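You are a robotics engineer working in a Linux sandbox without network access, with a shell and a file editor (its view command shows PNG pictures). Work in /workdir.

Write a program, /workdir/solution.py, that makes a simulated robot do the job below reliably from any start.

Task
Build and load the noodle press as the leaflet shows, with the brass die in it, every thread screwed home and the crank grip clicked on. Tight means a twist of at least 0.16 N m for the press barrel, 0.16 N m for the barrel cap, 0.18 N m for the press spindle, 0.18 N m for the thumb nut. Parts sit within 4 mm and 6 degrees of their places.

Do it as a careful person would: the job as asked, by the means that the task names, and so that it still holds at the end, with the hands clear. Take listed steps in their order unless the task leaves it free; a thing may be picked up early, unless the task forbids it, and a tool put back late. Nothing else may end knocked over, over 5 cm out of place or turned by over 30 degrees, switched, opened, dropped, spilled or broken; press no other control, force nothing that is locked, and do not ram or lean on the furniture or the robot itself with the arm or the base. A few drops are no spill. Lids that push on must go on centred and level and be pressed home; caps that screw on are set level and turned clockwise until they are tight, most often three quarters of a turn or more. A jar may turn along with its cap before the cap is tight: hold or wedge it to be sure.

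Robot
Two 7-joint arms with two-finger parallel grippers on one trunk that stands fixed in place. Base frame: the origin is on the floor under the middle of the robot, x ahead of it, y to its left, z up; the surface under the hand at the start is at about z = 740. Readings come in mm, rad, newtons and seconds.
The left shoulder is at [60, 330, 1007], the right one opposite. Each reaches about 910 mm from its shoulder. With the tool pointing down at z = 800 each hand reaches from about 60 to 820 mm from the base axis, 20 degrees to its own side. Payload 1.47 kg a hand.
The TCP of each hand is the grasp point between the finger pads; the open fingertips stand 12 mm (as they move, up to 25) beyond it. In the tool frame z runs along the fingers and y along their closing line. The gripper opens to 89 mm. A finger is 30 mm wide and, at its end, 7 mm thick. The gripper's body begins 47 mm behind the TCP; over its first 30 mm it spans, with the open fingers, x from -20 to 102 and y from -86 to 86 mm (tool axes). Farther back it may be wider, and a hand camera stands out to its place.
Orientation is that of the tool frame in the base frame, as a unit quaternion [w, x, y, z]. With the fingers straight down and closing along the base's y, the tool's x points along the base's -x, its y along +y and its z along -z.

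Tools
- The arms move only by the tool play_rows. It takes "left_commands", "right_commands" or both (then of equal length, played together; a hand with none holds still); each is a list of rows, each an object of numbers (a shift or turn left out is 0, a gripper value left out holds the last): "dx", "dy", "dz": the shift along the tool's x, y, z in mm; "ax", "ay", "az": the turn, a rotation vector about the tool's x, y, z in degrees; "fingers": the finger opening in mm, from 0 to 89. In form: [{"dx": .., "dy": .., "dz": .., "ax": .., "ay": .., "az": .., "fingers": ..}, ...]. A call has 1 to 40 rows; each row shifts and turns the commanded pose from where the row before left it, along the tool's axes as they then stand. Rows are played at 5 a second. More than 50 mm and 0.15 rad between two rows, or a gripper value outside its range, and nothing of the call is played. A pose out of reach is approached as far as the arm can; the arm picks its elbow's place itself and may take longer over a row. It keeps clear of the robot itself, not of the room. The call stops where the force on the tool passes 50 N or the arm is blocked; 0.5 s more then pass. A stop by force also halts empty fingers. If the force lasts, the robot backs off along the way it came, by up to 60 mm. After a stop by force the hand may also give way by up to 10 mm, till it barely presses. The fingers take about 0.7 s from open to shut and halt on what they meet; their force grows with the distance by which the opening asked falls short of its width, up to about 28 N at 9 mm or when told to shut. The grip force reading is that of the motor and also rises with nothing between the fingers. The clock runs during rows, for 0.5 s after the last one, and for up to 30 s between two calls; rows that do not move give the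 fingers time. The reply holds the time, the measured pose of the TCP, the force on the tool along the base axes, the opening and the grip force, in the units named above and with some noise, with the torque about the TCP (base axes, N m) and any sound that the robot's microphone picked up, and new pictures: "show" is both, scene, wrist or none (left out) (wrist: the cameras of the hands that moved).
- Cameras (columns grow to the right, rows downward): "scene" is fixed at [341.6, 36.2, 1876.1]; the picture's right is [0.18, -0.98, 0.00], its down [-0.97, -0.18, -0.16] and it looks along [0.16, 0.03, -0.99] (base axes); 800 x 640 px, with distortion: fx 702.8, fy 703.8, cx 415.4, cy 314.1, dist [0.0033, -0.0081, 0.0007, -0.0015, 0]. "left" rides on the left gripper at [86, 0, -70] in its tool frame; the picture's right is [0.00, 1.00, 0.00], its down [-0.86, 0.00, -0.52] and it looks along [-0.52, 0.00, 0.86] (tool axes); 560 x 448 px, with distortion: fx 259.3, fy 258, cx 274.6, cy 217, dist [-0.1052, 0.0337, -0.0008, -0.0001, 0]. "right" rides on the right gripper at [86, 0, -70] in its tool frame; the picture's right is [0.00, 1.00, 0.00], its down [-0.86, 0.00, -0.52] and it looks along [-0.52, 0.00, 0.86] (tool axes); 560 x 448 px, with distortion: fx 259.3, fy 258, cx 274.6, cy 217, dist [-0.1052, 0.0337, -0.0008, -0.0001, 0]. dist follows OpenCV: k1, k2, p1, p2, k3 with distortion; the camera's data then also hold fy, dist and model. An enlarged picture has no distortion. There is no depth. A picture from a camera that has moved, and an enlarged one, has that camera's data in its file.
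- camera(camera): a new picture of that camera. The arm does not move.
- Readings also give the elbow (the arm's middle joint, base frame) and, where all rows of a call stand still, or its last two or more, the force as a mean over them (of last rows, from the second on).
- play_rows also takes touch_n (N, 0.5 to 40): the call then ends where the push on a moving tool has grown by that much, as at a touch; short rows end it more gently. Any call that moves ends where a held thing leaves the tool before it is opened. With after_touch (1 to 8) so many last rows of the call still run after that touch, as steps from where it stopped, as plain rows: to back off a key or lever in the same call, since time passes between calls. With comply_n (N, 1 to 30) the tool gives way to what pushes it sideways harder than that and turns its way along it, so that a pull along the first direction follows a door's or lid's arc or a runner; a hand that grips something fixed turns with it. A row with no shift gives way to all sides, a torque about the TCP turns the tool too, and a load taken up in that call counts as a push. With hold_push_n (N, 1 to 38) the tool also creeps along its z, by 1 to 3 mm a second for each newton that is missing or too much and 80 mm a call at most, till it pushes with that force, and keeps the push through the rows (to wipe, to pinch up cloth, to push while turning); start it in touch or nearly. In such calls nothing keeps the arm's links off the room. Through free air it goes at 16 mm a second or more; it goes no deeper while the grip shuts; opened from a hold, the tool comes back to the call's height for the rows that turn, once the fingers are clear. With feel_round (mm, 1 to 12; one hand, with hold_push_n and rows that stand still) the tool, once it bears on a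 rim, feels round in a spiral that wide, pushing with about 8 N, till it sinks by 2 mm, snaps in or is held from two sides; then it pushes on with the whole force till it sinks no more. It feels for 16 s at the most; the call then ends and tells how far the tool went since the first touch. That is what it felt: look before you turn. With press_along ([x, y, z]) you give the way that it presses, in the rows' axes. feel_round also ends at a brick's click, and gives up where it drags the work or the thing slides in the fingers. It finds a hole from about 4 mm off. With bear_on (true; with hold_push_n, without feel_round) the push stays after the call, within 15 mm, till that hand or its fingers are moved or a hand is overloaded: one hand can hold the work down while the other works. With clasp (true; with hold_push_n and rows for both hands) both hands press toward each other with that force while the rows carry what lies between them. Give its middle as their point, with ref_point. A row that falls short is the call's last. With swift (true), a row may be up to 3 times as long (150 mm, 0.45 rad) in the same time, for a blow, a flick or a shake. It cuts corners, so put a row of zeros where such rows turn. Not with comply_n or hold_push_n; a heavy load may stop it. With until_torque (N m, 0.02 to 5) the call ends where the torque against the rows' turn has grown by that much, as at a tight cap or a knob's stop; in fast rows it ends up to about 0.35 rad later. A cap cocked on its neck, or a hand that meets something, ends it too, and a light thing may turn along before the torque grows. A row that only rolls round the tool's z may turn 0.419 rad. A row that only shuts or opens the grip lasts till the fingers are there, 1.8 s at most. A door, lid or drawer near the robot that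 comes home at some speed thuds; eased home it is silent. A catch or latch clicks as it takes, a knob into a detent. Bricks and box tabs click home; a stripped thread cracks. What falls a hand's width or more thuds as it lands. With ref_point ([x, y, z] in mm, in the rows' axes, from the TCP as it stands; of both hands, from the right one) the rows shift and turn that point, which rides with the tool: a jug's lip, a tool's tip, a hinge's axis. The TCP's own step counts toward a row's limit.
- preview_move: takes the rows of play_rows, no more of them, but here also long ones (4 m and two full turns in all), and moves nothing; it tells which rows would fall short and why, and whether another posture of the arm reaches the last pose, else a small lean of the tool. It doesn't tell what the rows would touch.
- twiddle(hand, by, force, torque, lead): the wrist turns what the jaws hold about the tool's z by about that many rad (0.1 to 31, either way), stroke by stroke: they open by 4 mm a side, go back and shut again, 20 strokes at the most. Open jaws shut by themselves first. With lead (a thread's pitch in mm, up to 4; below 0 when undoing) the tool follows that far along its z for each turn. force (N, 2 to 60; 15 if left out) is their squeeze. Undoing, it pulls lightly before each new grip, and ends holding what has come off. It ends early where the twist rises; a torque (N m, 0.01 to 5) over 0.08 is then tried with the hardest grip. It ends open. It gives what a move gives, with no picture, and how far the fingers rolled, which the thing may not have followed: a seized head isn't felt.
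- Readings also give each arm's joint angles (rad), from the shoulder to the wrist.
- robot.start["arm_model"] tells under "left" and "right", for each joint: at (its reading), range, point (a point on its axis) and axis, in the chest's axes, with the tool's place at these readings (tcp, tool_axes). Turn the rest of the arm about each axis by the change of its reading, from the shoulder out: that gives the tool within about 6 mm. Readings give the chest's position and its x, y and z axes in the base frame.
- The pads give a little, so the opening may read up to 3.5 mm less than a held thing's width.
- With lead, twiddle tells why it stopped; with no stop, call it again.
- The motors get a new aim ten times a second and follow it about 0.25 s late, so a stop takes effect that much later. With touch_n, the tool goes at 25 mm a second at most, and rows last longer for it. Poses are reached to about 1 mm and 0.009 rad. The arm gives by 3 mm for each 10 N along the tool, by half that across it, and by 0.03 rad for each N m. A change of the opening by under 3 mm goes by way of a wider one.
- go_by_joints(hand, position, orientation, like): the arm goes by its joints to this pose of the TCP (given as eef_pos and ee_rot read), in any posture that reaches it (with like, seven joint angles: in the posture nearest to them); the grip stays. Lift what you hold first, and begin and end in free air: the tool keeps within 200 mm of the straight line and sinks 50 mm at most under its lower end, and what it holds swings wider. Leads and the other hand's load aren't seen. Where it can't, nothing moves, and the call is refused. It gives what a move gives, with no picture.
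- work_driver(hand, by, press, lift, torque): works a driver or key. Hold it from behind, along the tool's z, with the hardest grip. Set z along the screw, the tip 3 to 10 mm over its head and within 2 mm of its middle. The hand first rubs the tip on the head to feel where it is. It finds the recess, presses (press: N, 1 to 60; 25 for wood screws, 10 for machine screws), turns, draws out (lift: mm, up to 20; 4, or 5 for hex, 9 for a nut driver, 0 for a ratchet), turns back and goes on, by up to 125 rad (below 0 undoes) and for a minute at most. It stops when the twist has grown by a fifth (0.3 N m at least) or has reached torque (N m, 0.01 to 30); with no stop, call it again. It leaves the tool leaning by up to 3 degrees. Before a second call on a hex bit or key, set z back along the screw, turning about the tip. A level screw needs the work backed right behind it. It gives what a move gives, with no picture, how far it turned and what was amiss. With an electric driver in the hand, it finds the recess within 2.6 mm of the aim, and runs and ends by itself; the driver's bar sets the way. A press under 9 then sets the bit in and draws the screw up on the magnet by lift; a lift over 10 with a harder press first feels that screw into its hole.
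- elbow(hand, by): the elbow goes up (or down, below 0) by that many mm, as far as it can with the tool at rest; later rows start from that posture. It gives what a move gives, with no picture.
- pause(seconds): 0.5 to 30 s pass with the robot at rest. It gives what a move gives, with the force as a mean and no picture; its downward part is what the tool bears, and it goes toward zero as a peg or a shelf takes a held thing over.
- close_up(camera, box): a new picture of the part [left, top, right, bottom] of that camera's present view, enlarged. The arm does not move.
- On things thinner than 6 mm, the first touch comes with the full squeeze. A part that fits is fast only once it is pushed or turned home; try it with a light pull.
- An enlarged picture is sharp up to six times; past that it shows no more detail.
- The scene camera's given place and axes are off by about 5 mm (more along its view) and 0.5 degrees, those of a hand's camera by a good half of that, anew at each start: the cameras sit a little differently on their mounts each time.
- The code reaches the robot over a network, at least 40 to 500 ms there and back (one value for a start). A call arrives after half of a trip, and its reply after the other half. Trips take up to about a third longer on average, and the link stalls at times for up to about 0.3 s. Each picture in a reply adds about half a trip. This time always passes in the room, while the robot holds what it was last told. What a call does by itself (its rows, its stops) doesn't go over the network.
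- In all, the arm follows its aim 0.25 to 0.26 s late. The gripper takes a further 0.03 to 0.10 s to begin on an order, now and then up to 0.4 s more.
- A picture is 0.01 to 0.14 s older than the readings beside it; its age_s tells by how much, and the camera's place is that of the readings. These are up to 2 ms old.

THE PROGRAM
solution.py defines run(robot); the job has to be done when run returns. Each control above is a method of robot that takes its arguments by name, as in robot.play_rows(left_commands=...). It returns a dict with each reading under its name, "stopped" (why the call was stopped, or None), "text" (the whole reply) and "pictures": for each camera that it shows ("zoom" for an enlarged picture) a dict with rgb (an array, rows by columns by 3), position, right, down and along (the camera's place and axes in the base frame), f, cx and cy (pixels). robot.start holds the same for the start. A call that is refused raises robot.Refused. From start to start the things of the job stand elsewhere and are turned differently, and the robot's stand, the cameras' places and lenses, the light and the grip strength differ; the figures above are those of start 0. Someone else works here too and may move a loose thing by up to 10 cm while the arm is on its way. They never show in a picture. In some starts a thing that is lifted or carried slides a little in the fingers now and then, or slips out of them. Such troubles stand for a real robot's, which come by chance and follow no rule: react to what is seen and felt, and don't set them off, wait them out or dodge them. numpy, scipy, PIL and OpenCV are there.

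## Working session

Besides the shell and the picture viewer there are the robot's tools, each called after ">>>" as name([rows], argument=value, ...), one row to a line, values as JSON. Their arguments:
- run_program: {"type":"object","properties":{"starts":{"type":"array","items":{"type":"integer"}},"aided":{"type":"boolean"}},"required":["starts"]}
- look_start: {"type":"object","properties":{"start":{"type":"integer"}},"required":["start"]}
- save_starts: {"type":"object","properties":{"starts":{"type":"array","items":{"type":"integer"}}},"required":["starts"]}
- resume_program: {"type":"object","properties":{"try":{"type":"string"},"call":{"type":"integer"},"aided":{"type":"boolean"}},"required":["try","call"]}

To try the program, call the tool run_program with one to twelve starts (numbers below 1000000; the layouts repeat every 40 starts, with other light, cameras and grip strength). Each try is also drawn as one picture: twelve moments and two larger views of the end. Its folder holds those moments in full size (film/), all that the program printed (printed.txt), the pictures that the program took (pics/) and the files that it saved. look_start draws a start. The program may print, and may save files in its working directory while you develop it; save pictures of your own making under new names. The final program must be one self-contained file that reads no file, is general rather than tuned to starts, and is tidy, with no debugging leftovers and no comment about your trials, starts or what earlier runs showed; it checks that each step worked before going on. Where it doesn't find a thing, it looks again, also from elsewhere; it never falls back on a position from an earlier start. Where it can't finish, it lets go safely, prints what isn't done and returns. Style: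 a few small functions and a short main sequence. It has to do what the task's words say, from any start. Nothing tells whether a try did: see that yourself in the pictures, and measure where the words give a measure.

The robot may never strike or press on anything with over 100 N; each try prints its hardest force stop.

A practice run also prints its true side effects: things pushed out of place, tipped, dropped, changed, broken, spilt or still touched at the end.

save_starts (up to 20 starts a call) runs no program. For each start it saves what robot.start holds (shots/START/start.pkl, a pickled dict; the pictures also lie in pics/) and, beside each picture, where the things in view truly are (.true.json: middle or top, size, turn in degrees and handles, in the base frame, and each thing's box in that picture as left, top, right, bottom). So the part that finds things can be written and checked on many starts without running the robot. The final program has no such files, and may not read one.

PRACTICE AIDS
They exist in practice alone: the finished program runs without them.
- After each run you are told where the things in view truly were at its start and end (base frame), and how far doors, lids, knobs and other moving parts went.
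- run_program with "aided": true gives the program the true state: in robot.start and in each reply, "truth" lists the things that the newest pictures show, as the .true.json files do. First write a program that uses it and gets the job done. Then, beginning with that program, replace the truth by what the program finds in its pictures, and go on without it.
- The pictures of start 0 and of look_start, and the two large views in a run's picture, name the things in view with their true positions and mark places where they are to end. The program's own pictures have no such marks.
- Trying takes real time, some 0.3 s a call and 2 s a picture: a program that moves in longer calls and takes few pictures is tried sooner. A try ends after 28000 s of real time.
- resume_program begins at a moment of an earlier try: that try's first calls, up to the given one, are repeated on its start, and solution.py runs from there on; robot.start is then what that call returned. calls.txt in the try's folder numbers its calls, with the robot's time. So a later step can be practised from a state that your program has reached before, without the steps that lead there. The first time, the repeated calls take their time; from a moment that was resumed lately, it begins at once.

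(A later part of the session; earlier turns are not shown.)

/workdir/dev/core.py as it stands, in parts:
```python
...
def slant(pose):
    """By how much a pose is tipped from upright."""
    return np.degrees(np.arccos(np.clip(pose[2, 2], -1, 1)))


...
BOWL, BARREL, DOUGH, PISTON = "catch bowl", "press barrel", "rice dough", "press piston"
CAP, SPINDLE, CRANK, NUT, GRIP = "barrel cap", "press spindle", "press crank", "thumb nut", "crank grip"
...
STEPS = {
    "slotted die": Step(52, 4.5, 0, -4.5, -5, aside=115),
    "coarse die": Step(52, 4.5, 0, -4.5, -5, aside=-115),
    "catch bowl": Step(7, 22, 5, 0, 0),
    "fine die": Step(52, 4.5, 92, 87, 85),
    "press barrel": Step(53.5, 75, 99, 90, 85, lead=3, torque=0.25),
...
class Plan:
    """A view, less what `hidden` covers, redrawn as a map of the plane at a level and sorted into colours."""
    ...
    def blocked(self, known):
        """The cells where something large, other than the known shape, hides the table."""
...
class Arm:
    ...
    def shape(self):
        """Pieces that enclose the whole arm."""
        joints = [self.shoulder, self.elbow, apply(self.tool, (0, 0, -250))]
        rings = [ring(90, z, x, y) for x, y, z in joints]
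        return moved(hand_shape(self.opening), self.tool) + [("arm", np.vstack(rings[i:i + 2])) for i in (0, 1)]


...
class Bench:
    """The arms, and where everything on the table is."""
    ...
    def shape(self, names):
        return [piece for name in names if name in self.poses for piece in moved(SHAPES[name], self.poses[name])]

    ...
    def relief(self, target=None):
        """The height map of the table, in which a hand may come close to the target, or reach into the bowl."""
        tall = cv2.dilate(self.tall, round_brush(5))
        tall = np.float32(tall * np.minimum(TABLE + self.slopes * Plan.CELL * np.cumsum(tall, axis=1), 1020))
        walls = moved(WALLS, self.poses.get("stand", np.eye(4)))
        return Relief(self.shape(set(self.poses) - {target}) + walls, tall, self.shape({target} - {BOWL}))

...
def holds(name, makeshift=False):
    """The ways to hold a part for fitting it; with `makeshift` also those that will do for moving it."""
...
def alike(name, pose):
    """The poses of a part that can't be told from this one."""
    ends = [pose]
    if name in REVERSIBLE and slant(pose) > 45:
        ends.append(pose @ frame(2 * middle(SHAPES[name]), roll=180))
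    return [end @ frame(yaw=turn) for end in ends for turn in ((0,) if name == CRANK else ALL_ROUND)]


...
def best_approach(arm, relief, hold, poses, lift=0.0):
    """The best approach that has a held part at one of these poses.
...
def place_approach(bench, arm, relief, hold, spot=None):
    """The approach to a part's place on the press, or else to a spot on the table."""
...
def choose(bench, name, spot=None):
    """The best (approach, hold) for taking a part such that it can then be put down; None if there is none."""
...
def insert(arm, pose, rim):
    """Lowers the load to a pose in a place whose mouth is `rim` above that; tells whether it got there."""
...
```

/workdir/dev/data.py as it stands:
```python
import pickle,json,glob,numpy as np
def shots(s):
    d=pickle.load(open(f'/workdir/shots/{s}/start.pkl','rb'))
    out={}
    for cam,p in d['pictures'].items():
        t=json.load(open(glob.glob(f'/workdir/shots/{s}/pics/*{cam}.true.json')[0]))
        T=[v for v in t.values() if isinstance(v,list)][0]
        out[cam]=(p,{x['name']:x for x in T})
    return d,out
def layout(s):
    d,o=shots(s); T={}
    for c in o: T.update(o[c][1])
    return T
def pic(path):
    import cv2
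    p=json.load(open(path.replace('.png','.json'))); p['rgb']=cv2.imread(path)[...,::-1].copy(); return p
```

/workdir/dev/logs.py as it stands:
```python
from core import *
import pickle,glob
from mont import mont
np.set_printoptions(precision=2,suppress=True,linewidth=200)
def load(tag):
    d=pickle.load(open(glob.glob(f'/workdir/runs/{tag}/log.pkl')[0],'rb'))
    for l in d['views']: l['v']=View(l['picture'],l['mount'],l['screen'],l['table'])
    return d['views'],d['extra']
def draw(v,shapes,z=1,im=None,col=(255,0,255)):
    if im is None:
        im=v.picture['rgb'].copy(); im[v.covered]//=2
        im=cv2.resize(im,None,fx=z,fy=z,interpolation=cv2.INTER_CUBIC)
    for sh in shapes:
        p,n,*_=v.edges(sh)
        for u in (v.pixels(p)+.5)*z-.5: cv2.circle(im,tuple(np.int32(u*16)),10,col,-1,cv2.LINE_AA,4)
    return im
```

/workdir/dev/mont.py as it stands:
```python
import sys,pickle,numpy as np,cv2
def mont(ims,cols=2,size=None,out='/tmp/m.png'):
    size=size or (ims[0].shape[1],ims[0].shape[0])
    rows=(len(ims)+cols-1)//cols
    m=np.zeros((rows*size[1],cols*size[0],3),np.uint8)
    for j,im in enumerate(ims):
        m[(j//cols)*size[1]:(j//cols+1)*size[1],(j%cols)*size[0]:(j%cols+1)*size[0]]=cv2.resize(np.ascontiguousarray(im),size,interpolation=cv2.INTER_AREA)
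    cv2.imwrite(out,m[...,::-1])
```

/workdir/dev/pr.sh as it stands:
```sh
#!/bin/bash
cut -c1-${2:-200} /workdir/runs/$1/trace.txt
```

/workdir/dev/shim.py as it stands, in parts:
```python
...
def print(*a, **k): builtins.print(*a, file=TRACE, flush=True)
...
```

```bash
cd /workdir; bash dev/pr.sh 028_start50 170 | grep 'travel\|elbow' | head -48; for t in 41 46 81 50 52 3 4 5; do echo $t $(grep -c elbow runs/028_start$t/trace.txt) $(grep JOINTS runs/028_start$t/trace.txt); grep '!!\|locate' runs/028_start$t/trace.txt | cut -c1-170; done
```

```text
   [8 t51] elbow by=150 [501.1, -123.3, 990.4] F [0.6, 0.1, 0.4] 88.8 left hand out of reach, approached as far as the arm can: row 1
   elbow left [ 0.5  0.6  0.5  1.2 -0.3  1.4 -1.9] -> [ 0.7  0.6  0.2  1.2 -0.1  1.4 -2. ] 1.3s moved 0.7
   travel left [ 503. -123.  990. -165.   -0.   -0.] J [ 0.7  0.6  0.2  1.2 -0.1  1.4 -2. ]
   travel left [ 441.  -56.  930. -100.   -0.    0.] J [ 0.8  0.3  0.   1.8 -0.   1.1 -0.9]
   travel left [544. -73. 990. -40.  -0.   0.] J [ 0.8  0.6 -0.1  1.2  0.1  1.4 -0. ]
   [18 t68] elbow by=150 [507.0, 23.5, 930.2] F [0.1, 0.0, -0.2] 88.8 left hand out of reach, approached as far as the arm can: row 1
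   elbow left [ 0.9  0.3 -0.3  1.8  0.1  1.1  0.9] -> [ 0.9  0.3 -0.3  1.8  0.1  1.1  0.9] 1.1s moved 0.2
   travel left [508.  25. 930.  20.  -0.   0.] J [ 0.9  0.3 -0.3  1.8  0.1  1.1  0.9]
   [21 t71] elbow by=150 [507.0, 23.5, 930.3] F [-0.6, 0.7, 0.7] 88.8 left hand out of reach, approached as far as the arm can: row 1
   elbow left [ 0.9  0.3 -0.3  1.8  0.1  1.1  0.9] -> [ 0.9  0.3 -0.3  1.8  0.1  1.1  0.9] 2.4s moved 0.0
   [23 t76] elbow by=150 [584.8, -25.0, 990.1] F [-1.1, -0.1, -0.1] 88.8 left hand out of reach, approached as far as the arm can: row 1
   elbow left [ 0.9  0.6 -0.5  1.1  0.3  1.4  1.9] -> [ 0.7  0.6 -0.1  1.2  0.1  1.4  2. ] 1.3s moved 0.2
   travel left [586. -24. 990.  85.  -0.   0.] J [ 0.7  0.6 -0.1  1.2  0.1  1.4  2. ]
   [28 t86] elbow by=150 [180.7, 469.5, 1149.5] F [0.6, 0.1, -0.4] 88.8 left hand out of reach, approached as far as the arm can: row 1
   elbow left [ 0.3 -1.1 -0.4  2.2 -0.4  2.   2.1] -> [-0.5 -0.9 -0.2  2.2 -0.1  1.9  1.5] 1.8s moved 0.4
   travel left [ 180.  470. 1150.  120.    0.    0.] J [-0.5 -0.9 -0.2  2.2 -0.1  1.9  1.5]
   [30 t92] elbow by=150 [583.5, -85.4, 987.7] F [0.5, -0.6, 0.2] 88.6 right hand out of reach, approached as far as the arm can: row 1
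   elbow right [-0.3  0.6  1.   1.5 -0.5  1.4  2.4] -> [-0.2  0.5  0.8  1.5 -0.3  1.3  2.3] 1.4s moved 1.0
   travel right [583. -84. 990. -93.  -0.   0.] J [-0.2  0.5  0.8  1.5 -0.3  1.3  2.3]
   [33 t96] elbow by=150 [583.5, -85.4, 987.7] F [0.4, -0.5, 0.5] 88.6 right hand out of reach, approached as far as the arm can: row 1
   elbow right [-0.2  0.5  0.8  1.5 -0.3  1.3  2.3] -> [ 0.   0.4  0.5  1.5 -0.2  1.3  2.2] 2.5s moved 0.1
   [35 t101] elbow by=150 [499.3, -121.5, 928.7] F [-0.6, -0.2, 0.0] 88.6 right hand out of reach, approached as far as the arm can: row 1
   elbow right [-0.2  0.1  0.6  2.  -0.1  1.   1. ] -> [-0.2  0.1  0.6  2.  -0.1  1.   1. ] 1.1s moved 0.0
   travel right [ 499. -121.  930.  -28.   -0.    0.] J [-0.2  0.1  0.6  2.  -0.1  1.   1. ]
   [38 t104] elbow by=150 [499.3, -121.5, 928.7] F [0.2, 0.7, -1.5] 88.6 right hand out of reach, approached as far as the arm can: row 1
   elbow right [-0.2  0.1  0.6  2.  -0.1  1.   1. ] -> [-0.2  0.1  0.6  2.  -0.1  1.   1. ] 2.5s moved 0.0
   [40 t109] elbow by=150 [549.4, -29.7, 988.8] F [-0.2, -1.0, -0.6] 88.6 right hand out of reach, approached as far as the arm can: row 1
   elbow right [-0.   0.4  0.7  1.5 -0.3  1.3  0.2] -> [ 0.1  0.4  0.5  1.5 -0.2  1.3  0.1] 1.4s moved 0.5
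   travel right [549. -29. 990.  32.  -0.   0.] J [ 0.1  0.4  0.5  1.5 -0.2  1.3  0.1]
   [43 t112] elbow by=150 [549.2, -29.6, 988.7] F [0.4, 0.3, 0.1] 88.6 right hand out of reach, approached as far as the arm can: row 1
   elbow right [ 0.1  0.4  0.5  1.5 -0.2  1.3  0.1] -> [ 0.1  0.4  0.5  1.5 -0.2  1.3  0.1] 2.3s moved 0.0
   [45 t116] elbow by=150 [445.2, -32.6, 928.1] F [-1.2, 0.4, -0.7] 88.6 right hand out of reach, approached as far as the arm can: row 1
   elbow right [ 0.   0.1  0.7  2.  -0.1  1.  -0.9] -> [ 0.   0.1  0.7  2.  -0.1  1.  -0.9] 1.2s moved 0.4
   travel right [444. -32. 930.  92.  -0.   0.] J [ 0.   0.1  0.7  2.  -0.1  1.  -0.9]
   [48 t120] elbow by=150 [445.2, -32.6, 928.1] F [0.3, 0.2, 0.5] 88.6 right hand out of reach, approached as far as the arm can: row 1
   elbow right [ 0.   0.1  0.7  2.  -0.1  1.  -0.9] -> [ 0.   0.1  0.7  2.  -0.1  1.  -0.9] 2.3s moved 0.0
   [50 t124] elbow by=150 [515.1, 26.5, 988.0] F [-0.4, -0.5, 0.1] 88.6 right hand out of reach, approached as far as the arm can: row 1
   elbow right [ 0.1  0.5  0.8  1.5 -0.3  1.3 -1.9] -> [ 0.2  0.4  0.6  1.5 -0.2  1.3 -1.9] 1.3s moved 0.8
   travel right [515.  26. 990. 157.  -0.   0.] J [ 0.2  0.4  0.6  1.5 -0.2  1.3 -1.9]
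   [55 t134] elbow by=150 [515.2, 26.4, 988.2] F [-0.4, 0.1, -0.3] 88.6 right hand out of reach, approached as far as the arm can: row 1
   elbow right [ 0.2  0.4  0.6  1.5 -0.2  1.3 -1.9] -> [ 0.5  0.4  0.1  1.5 -0.1  1.3 -2. ] 1.7s moved 0.2
   travel right [ 180. -470. 1150. -120.    0.    0.] J [-0.6 -0.9 -0.1  2.2 -0.1  1.9  1.4]
   [59 t150] elbow by=150 [364.3, 322.8, 797.9] F [-0.7, 0.1, -0.3] 63.8 left hand out of reach, approached as far as the arm can: row 1
   elbow left [ 0.4 -0.  -0.3  2.6 -0.   0.8  0. ] -> [ 0.4 -0.  -0.3  2.6 -0.   0.8  0. ] 1.2s moved 0.3
   travel left [365. 323. 799.   0. -15.   0.] J [ 0.4 -0.  -0.3  2.6 -0.   0.8  0. ]
   [63 t156] elbow by=150 [364.3, 322.8, 797.8] F [-0.5, 0.3, 0.2] 63.8 left hand out of reach, approached as far as the arm can: row 1
   elbow left [ 0.4 -0.  -0.3  2.6 -0.   0.8  0. ] -> [ 0.4 -0.  -0.3  2.6 -0.   0.8  0. ] 1.3s moved 0.0
   [65 t159] elbow by=150 [366.8, 324.0, 799.1] F [-0.9, 0.1, 0.6] 63.8 left hand out of reach, approached as far as the arm can: row 1
41 64 JOINTS [ -0.8 -1.1 -0.9 0.9 -0.5 0.4 -2.5 -389.7] [ 1.4 1. 1. 2.8 0.3 2. 2.7 428.8]
!! the thumb nut slipped out of the fingers
46 62 JOINTS [ -1. -1.2 -0.8 0.7 -0.5 0.4 -2.7 -447. ] [ 1.1 1.2 1. 2.5 0.3 2.1 2.6 473.3]
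!! the press spindle slipped out of the fingers
 locate#31 t506 press spindle q0.43 from[ 617. -242.  821.] mid[ 621.5 -241.1  800.1] slant1 (9s) T[621, -241, 799] yaw-81 tilt0 z[746, 853]
81 80 JOINTS [ -1. -1.1 -0.8 1. -0.5 0.4 -2.4 -450.6] [ 1.4 1. 1. 2.8 0.3 2. 2.7 412.7]
50 82 JOINTS [ -0.8 -1.1 -0.6 0.8 -1.1 0.1 -2.4 -421.8] [ 1.1 1.2 1. 2.6 0.5 2. 2.7 428.3]
52 58 JOINTS [ -0.8 -1.2 -0.9 0.8 -1.2 0.4 -2.5 -399.9] [ 1.5 1.2 0.9 2.5 0.4 2.1 2.8 462.9]
3 80 JOINTS [ -3. -1.2 -0.8 0.7 -1.1 0.6 -2.4 -493.6] [ 1.3 1.2 3. 2.7 0.9 2.1 2.7 445.1]
4 118 JOINTS [ -3.1 -1.1 -0.9 0.7 -1.3 0.2 -2.7 -511.9] [ 1.5 1.3 2.9 2.7 0.7 2.2 2.3 395.7]
!! the catch bowl is not where it was
 locate#27 t347 catch bowl q0.65 from[368. 283. 763.] mid[370.2 280.2 763.8] slant1 (12s) T[370, 281, 763] yaw-14 tilt0 z[740, 786]
5 118 JOINTS [ -1.3 -1.1 -0.5 1. -1.2 0.4 -2.4 -434.7] [ 1.1 1.1 1.3 2.5 0.3 2.1 2.7 423.4]
!! the press crank slipped out of the fingers
 locate#35 t540 press crank q0.54 from[365.  -9. 760.] mid[364.7  -8.7 759.6] slant2 (12s) T[364, -9, 759] yaw155 tilt0 z[740, 779]
!! the thumb nut can't be set aside
```

```bash
cd /workdir; for t in 3 4; do echo == $t; python - <<E
import re
L=[l.rstrip() for l in open('runs/028_start$t/trace.txt') if 'travel' in l or l.startswith('   elbow') or l.startswith(('take','recover'))]
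def j3(l):
    m=re.findall(r'\[([^\]]*)\]',l); return abs(float(m[-1].split()[2])) if m and ('travel' in l or 'elbow' in l) else 0
k=next(i for i,l in enumerate(L) if j3(l)>1.3)
print('\n'.join(l[:150] for l in L[max(0,k-7):k+7]))
print('bad count',sum(j3(l)>1.3 for l in L if 'travel' in l),'of',sum('travel' in l for l in L))
E
done; grep -B12 -A12 "set aside" runs/028_start5/trace.txt | grep -v elbow | cut -c1-200 | head -50
```

```text
== 3
   travel right [ 180. -470. 1150. -120.    0.    0.] J [-1.  -0.9  0.1  2.2  0.1  1.9  1.1]
   travel left [541. 300. 796.  -0.   0.   0.] J [-0.   0.3  0.1  2.2 -0.1  0.6  0.1]
   travel left [544. 297. 796.   0.   0.   0.] J [-0.   0.3  0.1  2.2 -0.1  0.6  0.1]
   travel left [515.  14. 913.  90.  -0.   0.] J [ 0.6  0.3  0.1  1.8 -0.   1.   2.2]
   travel left [444.  63. 869. -35.  -0.   0.] J [ 0.4  0.1  0.3  2.2 -0.   0.8  0. ]
take t178 r333 #89 coarse die
   travel left [ 180.  470. 1150.  120.    0.    0.] J [-0.5 -1.  -0.2  2.2 -0.1  1.9  1.5]
   elbow right [-1.8 -0.9  2.4  1.6  0.9  0.8 -0.5] -> [-2.  -0.8  2.8  1.6  0.4  0.6 -0.3] 1.3s moved 0.7
   travel right [535. 146. 799.  45.  15.   0.] J [-2.  -0.8  2.8  1.6  0.4  0.6 -0.3]
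   elbow right [-2.  -0.8  2.8  1.6  0.4  0.6 -0.3] -> [-2.2 -0.7  3.   1.6  0.2  0.6 -0.1] 1.1s moved 0.2
   elbow right [-2.2 -0.7  3.   1.6  0.2  0.6 -0.1] -> [-2.2 -0.7  3.   1.6  0.2  0.6 -0.1] 0.9s moved 0.2
   travel right [538. 148. 799.  45.  15.   0.] J [-2.2 -0.7  3.   1.6  0.2  0.6 -0.1]
   elbow right [-2.  -0.8  2.7  1.6  0.5  0.6 -0.3] -> [-2.1 -0.7  2.8  1.6  0.4  0.6 -0.2] 1.3s moved 0.6
   elbow right [-1.9  0.   2.1  2.3  0.3  0.8 -1.4] -> [-1.9  0.   2.1  2.3  0.3  0.8 -1.4] 0.9s moved 0.5
bad count 7 of 65
== 4
   travel left [ 501.  -27.  990. -157.   -0.   -0.] J [ 0.4  0.3  0.3  1.6 -0.1  1.3 -2. ]
   travel left [431.  32. 930. -92.  -0.   0.] J [ 0.5  0.1  0.2  2.1 -0.   1.  -0.9]
   travel left [536.  28. 990. -32.  -0.   0.] J [ 0.5  0.3  0.1  1.6 -0.   1.3  0. ]
   travel left [487. 121. 930.  28.  -0.   0.] J [ 0.5  0.1 -0.   2.1 -0.   1.   0.9]
   travel left [571.  82. 990.  93.  -0.   0.] J [ 0.5  0.3 -0.1  1.6  0.   1.3  2.1]
   elbow left [ 0.2 -1.1 -0.4  2.2 -0.4  2.   1.9] -> [-0.5 -0.9 -0.2  2.2 -0.1  1.9  1.5] 1.5s moved 0.7
   travel left [ 180.  470. 1150.  120.    0.    0.] J [-0.5 -0.9 -0.2  2.2 -0.1  1.9  1.5]
   elbow right [-2.  -0.8  2.1  1.1  0.7  1.5  1.8] -> [-2.4 -0.6  2.8  1.1  0.2  1.4  2. ] 1.5s moved 0.5
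   travel right [587.  26. 990. -85.  -0.   0.] J [-2.4 -0.6  2.8  1.1  0.2  1.4  2. ]
   elbow right [-2.4 -0.6  2.8  1.1  0.2  1.4  2. ] -> [-2.4 -0.6  2.8  1.1  0.2  1.4  2. ] 1.8s moved 0.1
   elbow right [-2.1 -0.3  2.6  1.8  0.2  1.1  0.8] -> [-2.1 -0.3  2.6  1.8  0.2  1.1  0.8] 1.0s moved 0.1
   travel right [509. -23. 930. -20.  -0.   0.] J [-2.1 -0.3  2.6  1.8  0.2  1.1  0.8]
   elbow right [-2.1 -0.3  2.6  1.8  0.2  1.1  0.8] -> [-2.1 -0.3  2.6  1.8  0.2  1.1  0.8] 2.0s moved 0.0
   elbow right [-2.1 -0.6  2.6  1.2  0.3  1.4 -0.2] -> [-2.3 -0.6  2.9  1.2  0.2  1.4 -0.1] 1.1s moved 0.6
bad count 9 of 63
   travel right [ 515.  -50. 1113.  -90.    0.    0.] J [ 0.3  0.2  0.4  1.3 -0.1  1.6  2.2]
 see#59 t1084 check_load press crank q0.36 mid[ 515.4  -83.5 1104.2] yaw-90 change[2.4] T[516, -84, 1105] yaw-89 tilt0 z[1085, 1125]
insert t1084 r1708 #514 right [ 515.  -50. 1113.  -90.    0.    0.]
   [517 t1094] play_ro touch_n=4 [515.2, -49.6, 1055.4] F [-0.8, 1.8, -0.6] 22.4 stopped in row 33 (right hand): TOUCH; the commanded pose now lies on the row's line, as far along as 
  inserted True [ 515.2  -49.7 1027.8] aim [ 515.3  -50.3 1028. ] J [ 0.2  0.2  0.3  1.5 -0.1  1.4  2.2]
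   travel right [ 442.  -95. 1167.   32.   -0.    0.] J [ 0.1 -0.1  0.4  1.5  0.   1.7 -0. ]
 see#60 t1107 is_home press crank q0.42 mid[ 515.4  -86.8 1047.5] yaw-91 change[ 0.5 -2.5 -0.6] T[514, -86, 1043] yaw-91 tilt10 z[1016, 1071]
!! the thumb nut can't be set aside
Trying again, because the thumb nut can't be set aside.
recover t1107 r1758 #526
Traceback (most recent call last):
  File "solution.py", line 1624, in drive
    try: main(bench)
         ~~~~^^^^^^^
  File "solution.py", line 1517, in job
    persist(bench, fit, name)
    ~~~~~~~^^^^^^^^^^^^^^^^^^
  File "solution.py", line 1491, in persist
    recover(bench)
    ~~~~~~~^^^^^^^
  File "solution.py", line 1596, in g
```

```bash
cd /workdir; python - <<'E'
import pickle
d=pickle.load(open('shots/0/start.pkl','rb'))
import pprint; pprint.pprint(d['arm_model'],width=200,compact=True)
E
cd dev; python - <<'E'
from logs import *
for tag in ('028_start50','028_start52','028_start3'):
    V,_=load(tag); last=None
    for i,l in enumerate(V):
        T=l['truth']
        if T.get(SPINDLE,{}).get('centre',[0,0,0])[2] in (1000,1001,1002):
            s=[(n[-5:],T[n]['yaw']) for n in (BARREL,CAP,SPINDLE,CRANK) if n in T]
            if s!=last: print(tag,i,round(l['t']),l['by'][-3],s)
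            last=s
E
```

```text
{'left': {'at': [1.11073, -0.59446, -0.42691, 2.03959, -0.23475, 1.65161, -2.41065],
          'axis': [[0.0, 0.0, -1.0], [0.8961, 0.4439, 0.0], [0.2486, -0.5019, -0.8284], [0.6634, 0.7115, -0.2319], [-0.742, 0.6656, -0.0806], [0.6677, 0.7444, 0.0], [0.0001, -0.0001, 1.0]],
          'point': [[60.0, 330.0, 0.0], [60.0, 330.0, 0.0], [-12.9, 477.0, 242.7], [24.2, 451.2, 269.5], [285.8, 240.7, 372.2], [285.8, 240.7, 372.2], [342.4, 190.0, 275.2]],
          'range': [[-3.05433, 3.05433], [-2.02458, 2.05949], [-3.05433, 3.05433], [-0.05236, 3.15905], [-3.05433, 3.05433], [-1.65806, 3.10669], [-3.05433, 3.05433]],
          'slides': [False, False, False, False, False, False, False],
          'tcp': [342.4, 190.0, 125.4],
          'tool_axes': [[-1.0, 0.0002, 0.0001], [0.0002, 1.0, 0.0001], [-0.0001, 0.0001, -1.0]]},
 'right': {'at': [1.0383, -0.20001, -0.51644, 1.9977, -0.1014, 1.31964, -2.58571],
           'axis': [[0.0, 0.0, 1.0], [-0.8615, 0.5077, 0.0], [-0.1009, -0.1711, 0.9801], [-0.5035, 0.8584, 0.0981], [0.8229, 0.511, -0.2486], [-0.5276, 0.8495, 0.0], [0.0, 0.0, -1.0]],
           'point': [[60.0, -330.0, 0.0], [60.0, -330.0, 0.0], [30.4, -380.1, 287.2], [75.5, -354.8, 296.2], [377.7, -176.3, 285.8], [377.7, -176.3, 285.8], [442.3, -136.2, 188.8]],
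           'range': [[-3.05433, 3.05433], [-2.02458, 2.05949], [-3.05433, 3.05433], [-0.05236, 3.15905], [-3.05433, 3.05433], [-1.65806, 3.10669], [-3.05433, 3.05433]],
           'slides': [False, False, False, False, False, False, False],
           'tcp': [442.3, -136.2, 39.0],
           'tool_axes': [[-1.0, 0.0001, 0.0], [0.0001, 1.0, 0.0], [0.0, 0.0, -1.0]]}}
028_start50 51 998 is_home [('arrel', -24.0), ('l cap', 114.0), ('indle', -151.0), ('crank', 97.0)]
028_start50 54 1040 check_load [('arrel', -24.0), ('l cap', 114.0), ('indle', -151.0), ('crank', -91.0)]
028_start50 55 1073 is_home [('arrel', -24.0), ('l cap', 114.0), ('indle', -151.0), ('crank', -89.0)]
028_start52 49 866 is_home [('arrel', -89.0), ('l cap', -86.0), ('indle', -114.0), ('crank', 154.0)]
028_start52 52 904 check_load [('arrel', -89.0), ('l cap', -86.0), ('indle', -114.0), ('crank', -90.0)]
028_start3 51 918 is_home [('arrel', 146.0), ('l cap', 161.0), ('indle', -159.0), ('crank', -50.0)]
028_start3 54 943 check_load [('arrel', 146.0), ('l cap', 161.0), ('indle', -159.0), ('crank', -90.0)]
028_start3 55 966 is_home [('arrel', 146.0), ('l cap', 161.0), ('indle', -159.0), ('crank', -88.0)]
```

```bash
cd /workdir; cat dev/tplan.py; cat > /tmp/t4.py <<'E'
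import sys; sys.path.insert(0,'/workdir/dev')
from logs import *
from data import *
V,poses=load('028_start5')
class R: pass
r=R(); r.start=pickle.load(open('/workdir/shots/5/start.pkl','rb'))
b=Bench(r); b.poses=poses; b.fitted=list(STEPS)[:10]; b.racked={GRIP}
b.tall[:]=0
for a in b.arms: a.stand=poses['stand']
for n,p in poses.items(): print(n,p[:3,3],round(slant(p)))
print('no tall',choose(b,NUT))
sc=[l for l in V if l['picture']['rgb'].shape[1]==800][0]
b2=Bench(r); b2.poses=V[12]['poses']; b.tall=b2.tall&Plan(sc['v']).blocked(b2.shape(b2.poses))
print('tall',choose(b,NUT))
rel=b.relief(NUT); m=rel.maps[2]
cv2.imwrite('/tmp/m.png',cv2.applyColorMap(np.uint8(np.clip((m-740)*.75,0,255)),cv2.COLORMAP_JET)[::-1].transpose(1,0,2)[::-1,::1])
E
OMP_NUM_THREADS=1 python /tmp/t4.py; grep -v 'elbow\|travel' runs/028_start5/trace.txt | grep -A12 'see#2[4-8]' | cut -c1-150 | head -40
```

```text
"""offline planning test on the true layouts"""
import sys,time,pickle,re
from core import *
from data import *
np.set_printoptions(precision=0,suppress=True,linewidth=200)
class R: pass
def true_layout(s):
    L=layout(s); P={}
    extra=EXTRA.get(s,{})
    for n,t in L.items():
        c=t['centre']
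        if n=='press crank': P[n]=frame((c[0],c[1],740),t['yaw'])@frame((-34,0,0))
        elif n=='dough saucer': P['saucer']=frame((c[0],c[1],740)); P['stand']=frame((c[0]+25,c[1]+230,760))
        elif n=='spindle rack': pass
        else: P[n]=frame((c[0],c[1],t['foot_top_z'][0]))
    if 'stand' not in P: P['stand']=frame((*extra,760)); P['saucer']=frame((extra[0]-25,extra[1]-230,740))
    a,b=P['press spindle'][:3,3],P['crank grip'][:3,3]
    P['rack']=frame((a[0],a[1],740),heading(a-b))@frame((-44.6,0,0))
    return P
EXTRA={7:(515,0)}
def bench_of(s):
    d,o=shots(s); r=R(); r.start=d; b=Bench(r)
    if s==17:
        pl=Plan(View(o['scene'][0])); q=max(pl.search(SHAPES['stand'],rests('stand')),key=first)[1]; EXTRA[17]=(515 if q[0,3]<540 else 565,round(q[1,3]/50)*50)
    b.poses=true_layout(s)
    for c in o: b.tall&=Plan(View(o[c][0])).blocked(b.shape(b.poses))
    for a in b.arms: a.stance=a.parking.copy(); a.stand=b.poses['stand']
    return b
def do(b,n,spot,out):
    ch=choose(b,n,spot)
    if not ch: return False
    pick,hold=ch; arm=pick.arm
    w1=route(arm,b.relief(),pick.hover,hold.width+SLACK)
    del b.poses[n]; rel=b.relief(); place=place_approach(b,arm,rel,hold,spot)
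    w2=route(arm,rel,place.hover,hold.width,hold.points(),pick.hover)
    b.poses[n]=tidied(n,tools(place.stance)@hold.pose) if spot is not None else seat(b,arm,n,STEPS[n].seat)
    w3=route(arm,b.relief(),arm.parking,hold.width+SLACK,start=place.hover); b.racked.discard(n)
    out.append(f"{n.split()[-1][:4]} {arm.side[0]}{pick.stance[4]+.01:.0f}/{pick.cost:.0f}+{place.cost:.0f}"+('' if w1 else ' NOWAY1')+('' if w2 else ' NOWAY2')+('' if w3 else ' NOWAY3')+('' if spot is None else f' ->{spot[:2]} w{hold.width}'))
    if spot is None and STEPS[n].lead and not any(best_approach(a,b.relief(n),holds(n)[0],alike(n,seat(b,a,n,STEPS[n].rest))) for a in b.arms): out.append('**NOSCREW**')
    return True
def room(b,n,out):
    for o in in_the_way(b,n):
        if not any(do(b,o,sp,out) for sp in spare_spots(b,o)): out.append(f'**cannot stage {o}**')
if __name__=='__main__':
  for s in eval(sys.argv[1]):
    b=bench_of(s); t0=time.time(); out=[]
    for n,st in STEPS.items():
        if n=='press barrel':
            for m in list(STEPS)[5:]: room(b,m,out)
        room(b,n,out)
        if not do(b,n,None,out):
            rel=b.relief(n); pk=[a.side[0] for a in b.arms if any(best_approach(a,rel,h,alike(n,b.poses[n])) for h in holds(n))]
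            pl=[a.side[0] for a in b.arms if any(place_approach(b,a,rel,h) for h in holds(n))]
            out.append(f"**{n} FAIL at {b.poses[n][:2,3]} pick{pk} place{pl}**")
        b.poses[n]=seat(b,b.arms[0],n,st.seat); b.fitted.append(n); b.racked.discard(n)
    print(s,b.poses['stand'][:2,3],round(time.time()-t0),'|'.join(out),flush=True)
saucer [ 494.74 -280.48  740.  ] 0
thumb nut [794.75 -49.26 740.  ] 0
stand [515.25 -50.29 760.  ] 0
rack [ 707.41 -166.27  740.  ] 0
crank grip [ 713.05 -206.38  770.  ] 0
slotted die [514.54  64.66 755.  ] 0
coarse die [ 515.2  -165.29  755.  ] 0
catch bowl [514.47 -50.34 760.  ] 0
fine die [514.47 -50.34 845.  ] 0
press barrel [514.47 -50.34 845.  ] 0
rice dough [514.47 -50.34 859.  ] 0
press piston [515.25 -50.29 917.  ] 0
barrel cap [515.25 -50.29 938.  ] 0
press spindle [515.25 -50.29 948.  ] 0
press crank [ 515.25  -50.29 1028.  ] 0
no tall (Approach(cost=np.float64(21.487007899440957), arm=<core.Arm object at 0x7f2a024ef620>, stance=array([789.92, -46.47, 772.67, -30.  ,  30.  ,   0.  ]), hover=array([789.92, -46.47, 803.27, -30.  ,  30.  ,   0.  ])), Hold(name='thumb nut', pose=array([[  0.87,  -0.  ,   0.5 , -11.5 ],
       [ -0.  ,  -1.  ,   0.  ,  -0.  ],
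       [  0.5 ,  -0.  ,  -0.87,  31.09],
       [  0.  ,   0.  ,   0.  ,   1.  ]]), width=29, cost=0.0))
tall None
 see#24 t348 is_home catch bowl q0.43 mid[515.6 -50.4 783. ] yaw-0 change[ 1.1 -0. ] T[516, -50, 783] yaw43 tilt0 z[760, 806]
take t348 r572 #195 fine die
 see#26 t366 take fine die q0.55 mid[680.9  72.1 747. ] yaw0 change[-1.1  0.6] T[681, 73, 747] yaw-98 tilt0 z[740, 754]
  took left [681.  72. 796. -30.   0.   0.] 52.1 J [ 0.3  0.9  0.2  1.2 -0.2  1.  -0. ]
 see#27 t380 check_load fine die q0.52 mid[514.8 -50.7 883.8] yaw-45 change[2.8] T[515, -51, 884] yaw-113 tilt0 z[877, 891]
insert t380 r613 #215 left [514. -50. 905. -45.   0.   0.]
   [221 t390] play_ro touch_n=4 [514.6, -49.9, 874.9] F [0.9, -0.5, -3.1] 52.1 stopped in row 11 (left hand): TOUCH; the commanded pose now lies on th
  inserted True [514.9 -50.3 847.9] aim [514.5 -50.3 847. ] J [ 0.4  0.5  0.3  1.6 -0.2  1.   0. ]
 see#28 t398 is_home fine die q0.50 mid[514.5 -50.3 852. ] yaw-0 change[-0.   0.1] T[515, -50, 852] yaw-113 tilt0 z[845, 859]
take t398 r652 #230 press crank
 see#30 t455 take press crank q0.54 mid[673.6 -34.8 759.5] yaw159 change[-0.6  0.3  0.6] T[673, -35, 759] yaw158 tilt0 z[740, 779]
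  took right [640. -22. 823.  39.  -0.   0.] 8.0 J [ 0.3  0.8  0.3  1.3 -0.2  1.1 -0.1]
set_down t469 r750 #253 right [640. -22. 823.  39.  -0.   0.]
   [254 t474] play_ro [274.4, -0.6, 824.1] F [0.1, -0.9, 0.1] 0.0 heard: thud
!! the press crank slipped out of the fingers
Trying again, because the press crank slipped out of the fingers.
recover t476 r761 #257
look_for t500 r810 #265 press crank
 locate#35 t540 press crank q0.54 from[365.  -9. 760.] mid[364.7  -8.7 759.6] slant2 (12s) T[364, -9, 759] yaw155 tilt0 z[740, 779]
take t540 r880 #281 press barrel
 see#37 t587 take press barrel q0.54 mid[574.2 390.8 792.5] yaw0 change[-0.5 -1.6] T[574, 391, 792] yaw-173 tilt0 z[740, 845]
```

```bash
cd /workdir; cat >> /tmp/t4.py <<'E'
im=cv2.applyColorMap(np.uint8(np.clip((m-740)*.75,0,255)),cv2.COLORMAP_JET)
im=im.transpose(1,0,2)[::-1,::-1]
sc=sc['picture']['rgb'][...,::-1]
cv2.imwrite('/tmp/m.png',np.hstack([np.pad(im,((0,20),(0,0),(0,0))),sc]))
for arm in b.arms:
  for h in holds(NUT):
    o=best_approach(arm,rel,h,alike(NUT,b.poses[NUT])); p=place_approach(b,arm,rel,h)
    print(arm.side,round(np.degrees(np.arctan2(h.pose[0,2],-h.pose[2,2]))),o and (round(o.cost),o.stance,o.hover[2]),p and round(p.cost))
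E
OMP_NUM_THREADS=1 python /tmp/t4.py | tail -10
```

```text
left 0 None 9
left 15 None 12
left -15 None 16
left 30 None 18
left 45 None 24
right 0 None 6
right 15 None 12
right -15 None 15
right 30 None 18
right 45 None 24
```

View /tmp/m.png

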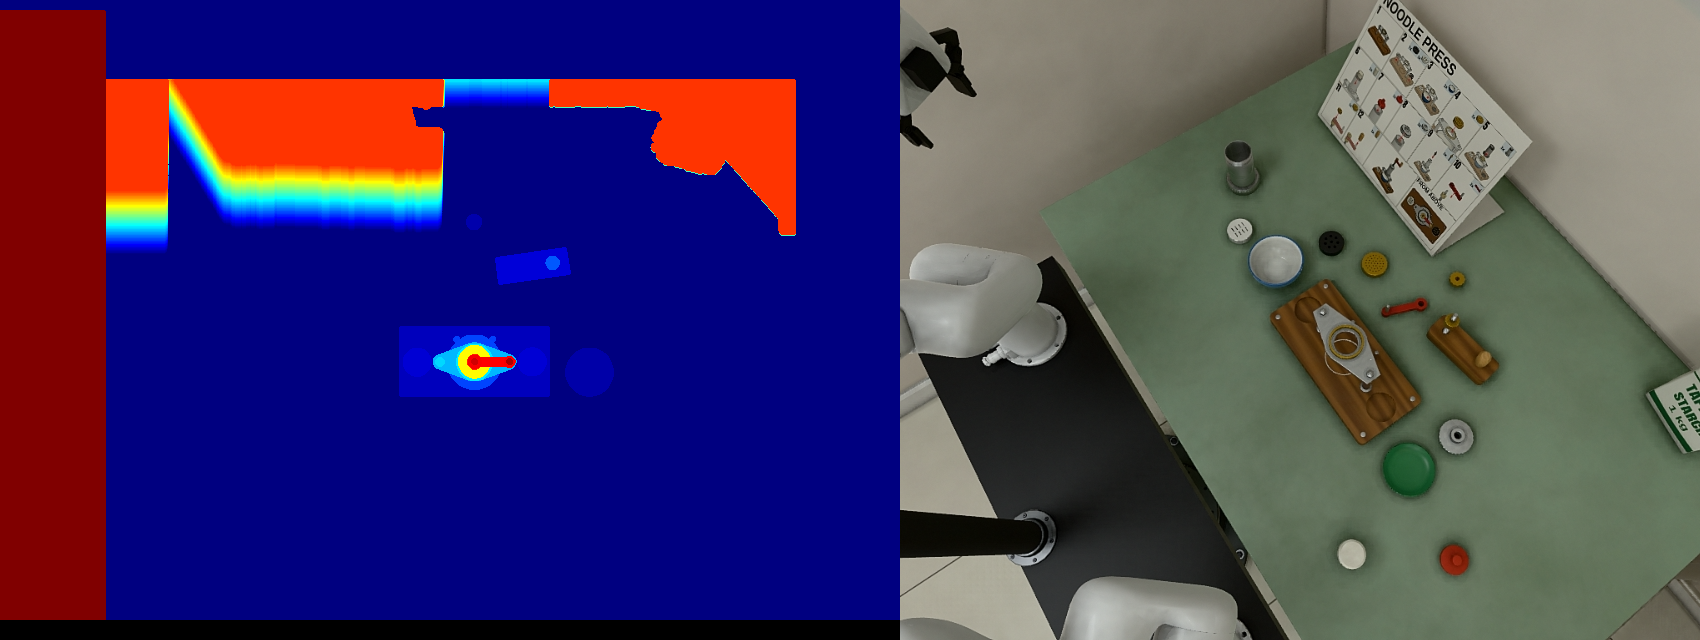

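```bash
cd /workdir; ls; ls src dev runs | head -100; wc -l src/*.py; cat src/a_head.py src/b_shapes.py
```

```text
dev
pics
runs
shots
solution.py
src
start0
dev:
build.sh
cam7.npy
cam7left.npy
cam7right.npy
colstat.py
core.py
data.py
drops.py
e1.py
e2.py
explib.py
logs.py
meas.py
meas2.py
meas3.py
meas4.py
meas5.py
mont.py
mount7.npy
pr.sh
shim.py
show.py
t_hand.py
t_s.py
t_take.py
t_wall.py
t_wall2.py
tcal.py
tcal2.py
tdet.py
tdet2.py
tplan.py
vcol.py
x1.py
x2.py
x3.py
x4.py

runs:
002_start7
003_start7
004_start7
005_start7
006_start7
007_start7
008_start7
009_start7
010_start7
011_start7
012_start7
013_start7
014_start0
015_start0
015_start10
015_start19
016_start0
016_start3
016_start4
016_start9
017_start9
018_start1
018_start9
019_start9
020_start9
021_start9
022_start1
022_start10
022_start2
022_start5
022_start6
022_start7
022_start8
022_start9
023_start1
023_start11
023_start13
023_start3
023_start46
023_start6
024_start2
026_start42
027_start1
027_start12
027_start46
027_start50
028_start3
028_start4
028_start41
028_start46
028_start5
028_start50
028_start52
028_start81

src:
a_head.py
b_shapes.py
c_vision.py
  108 src/a_head.py
   69 src/b_shapes.py
  269 src/c_vision.py
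  216 src/d_arm.py
  105 src/e_plan.py
  228 src/f_bench.py
  152 src/g_grasp.py
  374 src/h_work.py
 1521 total
"""Builds and loads the noodle press. Lengths are in mm, angles in degrees, forces in N."""
import copy
import functools
import heapq
import itertools
import re
from dataclasses import dataclass

import cv2
import numpy as np
from scipy.ndimage import gaussian_filter1d, map_coordinates, zoom
from scipy.optimize import least_squares
from scipy.spatial.transform import Rotation

TABLE, BOARD = 740.0, 760.0
UP = np.array([0.0, 0.0, 1.0])
NOTHING = np.empty((0, 3))


class Trouble(Exception):
    """A step did not work as it should."""


# ---------------------------------------------------------------- geometry

def frame(place=(0, 0, 0), yaw=0.0, pitch=0.0, roll=0.0):
    """The 4 x 4 pose with this place and these turns about z, y and x."""
    pose = np.eye(4)
    pose[:3, :3] = Rotation.from_euler("ZYX", [yaw, pitch, roll], degrees=True).as_matrix()
    pose[:3, 3] = place
    return pose


def twist(motion):
    """The pose for a small motion: three shifts, then a rotation vector."""
    pose = frame(motion[:3])
    pose[:3, :3] = Rotation.from_rotvec(motion[3:], degrees=True).as_matrix()
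    return pose


def turned(pose, point, **angles):
    """The pose turned about the base's axes through a point of its own."""
    place = apply(pose, point)
    return frame(place, **angles) @ frame(-place) @ pose


def apply(pose, points):
    return np.asarray(points, float) @ pose[:3, :3].T + pose[:3, 3]


def heading(vector):
    return np.degrees(np.arctan2(vector[1], vector[0]))


def slant(pose):
    """By how much a pose is tipped from upright."""
    return np.degrees(np.arccos(np.clip(pose[2, 2], -1, 1)))


def wrap(angle):
    return (angle + 180) % 360 - 180


def length(vectors):
    return np.linalg.norm(vectors, axis=-1)


# A shape is a list of convex pieces, each a colour and its corner points.

def ring(radius, z, x=0.0, y=0.0):
    turn = np.linspace(0, 2 * np.pi, 48, endpoint=False)
    return np.c_[x + radius * np.cos(turn), y + radius * np.sin(turn), np.full(48, z)]


def disc(colour, radius, z, x=0.0, y=0.0):
    return [(colour, ring(radius, z, x, y))]


def drum(colour, radius, low, high, top=None, bevel=0.0, x=0.0):
    side = np.vstack([ring(radius - bevel, low, x), ring(radius, low + bevel, x),
                      ring(radius, high - bevel, x), ring(radius - bevel, high, x)])
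    return (disc(colour, radius - bevel, low, x) + [(colour, side)]
            + disc(top or colour, radius - bevel, high, x))


def block(colour, xs, ys, zs):
    return [(colour, np.array(list(itertools.product(xs, ys, zs)), float))]


def moved(shape, pose):
    return [(colour, apply(pose, points)) for colour, points in shape]


def points_of(shape):
    return np.vstack([points for _, points in shape])


def middle(shape):
    points = points_of(shape)
    return (points.min(0) + points.max(0)) / 2


def resting(shape, pose, spot):
    """The pose shifted so that the shape has its middle over a spot and its lowest point at the spot's height."""
    lowest = apply(pose, points_of(shape))[:, 2].min()
    return frame(np.subtract(spot, (*apply(pose, middle(shape))[:2], lowest))) @ pose


# ---------------------------------------------------------------- the things

SHAPES = {
    "slotted die": drum("grey", 26, 0, 14, "slotted", 0.5),
    "coarse die": drum("black", 26, 0, 14, bevel=0.5),
    "fine die": drum("brass", 26, 0, 14, bevel=0.5),
    "catch bowl": [("blue", np.vstack([ring(32, 0), ring(47, 20), ring(52.5, 46)]))]
                  + disc("grey", 50.5, 46),
    "press barrel": drum("mirror", 34.5, 0, 17, "steel") + drum("mirror", 26.7, 17, 105, "steel")[1:]
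                    + disc("steel", 24.5, 105.1),
    "rice dough": drum("grey", 22.5, 0, 58, "plain", 3),
    "press piston": drum("red", 23.5, 0, 11, bevel=0.5) + drum("red", 8, 11, 31, bevel=0.5)[1:],
    "barrel cap": drum("mirror", 30.5, 0, 16.3, "grey", 0.5) + drum("grey", 12, 16.3, 28)[1:]
                  + disc("hole", 6.35, 28.1) + disc("mirror", 27, -0.1),
    "press spindle": drum("brass", 12.6, 61.5, 79.5) + drum("steel", 6, 0, 61.5)
                     + drum("steel", 5.2, 79.5, 88.5)[1:] + drum("steel", 3.9, 88.5, 106.5, bevel=0.7)[1:],
    "press crank": block("red", (10, 63), (-7, 7), (2, 10)) + drum("red", 11, 0, 12)
                   + disc("hole", 5.5, 12.1) + drum("red", 9, 0, 12, x=70)
                   + drum("steel", 4, 12, 39, bevel=1.2, x=70)[1:],
    "thumb nut": drum("brass", 15, 0, 15, bevel=0.5) + disc("hole", 4.2, 15.1),
    "crank grip": [("beech", np.vstack([ring(8.8, 0), ring(11.4, 14), ring(11.4, 30), ring(8, 42)]))]
                  + disc("beech", 8, 42) + disc("beech", 8.8, 0) + disc("hole", 4.5, -0.1),
    "saucer": drum("green", 46, 0, 14),
    "rack": block("wood", (-70, 70), (-25, 25), (0, 30)),
    "stand": block("wood", (-68, 68), (-148, 148), (-20, 0))
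             + [("grey", np.vstack([ring(36, 85), ring(12, 85, y=69), ring(12, 85, y=-69)]))]
             + disc("mirror", 30, 92) + disc("mirror", 7, 95, y=69) + disc("mirror", 7, 95, y=-69)
             + disc("mirror", 4, 45, 45, 36) + disc("mirror", 4, 45, 45, -36),
}
SCREWS = [disc("grey", 4.65, 1.4, x, y) for x in (-56, 56) for y in (-136, 136)]
IN_RACK = {"press spindle": frame((44.6, 0, 6)), "crank grip": frame((-40.5, 0, 30))}
BOWL, BARREL, DOUGH, PISTON = "catch bowl", "press barrel", "rice dough", "press piston"
CAP, SPINDLE, CRANK, NUT, GRIP = "barrel cap", "press spindle", "press crank", "thumb nut", "crank grip"
REVERSIBLE = ("slotted die", "coarse die", "fine die", DOUGH, NUT)      # alike at both ends
WALLS = block("wall", (-700, 700), (740, 1100), (0, 900))       # beside the table, in the stand's frame
PIN = frame((70, 0, 12))        # the grip's place on the crank
# Where a part that lies on its side is held: the width there and the place, if that isn't its middle.
WAISTS = {PISTON: (47, (0, 0, 5.5)), CAP: (61.5, (0, 0, 8)), SPINDLE: (26, (0, 0, 70)), CRANK: (8, (70, 0, 30))}


@dataclass(frozen=True)
class Step:
    """How a part goes in. `rim`, `rest` and `seat` are heights of its foot over the stand's board."""
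    width: float                # between the fingers
    bite: float                 # the fingertips' height over its foot
    rim: float                  # where it reaches the mouth of its place
    rest: float                 # where it is let go
    seat: float                 # where it is home
    aside: float = 0.0          # its place along the board
    lead: float = 0.0           # its thread's pitch
    torque: float = 0.0


STEPS = {
    "slotted die": Step(52, 4.5, 0, -4.5, -5, aside=115),
    "coarse die": Step(52, 4.5, 0, -4.5, -5, aside=-115),
    "catch bowl": Step(7, 22, 5, 0, 0),
    "fine die": Step(52, 4.5, 92, 87, 85),
    "press barrel": Step(53.5, 75, 99, 90, 85, lead=3, torque=0.25),
    "rice dough": Step(44.5, 42, 190, 152, 99),
    "press piston": Step(16, 19, 190, 174, 157),
    "barrel cap": Step(61.5, 4, 190, 183, 178, lead=3, torque=0.25),
    "press spindle": Step(26, 63, 206, 200, 188, lead=4, torque=0.27),
    "press crank": Step(22, 2.5, 295, 268, 268),
    "thumb nut": Step(29, 3.5, 295, 288, 280, lead=1.25, torque=0.27),
    "crank grip": Step(22.5, 20, 307, 280, 280),
}
```

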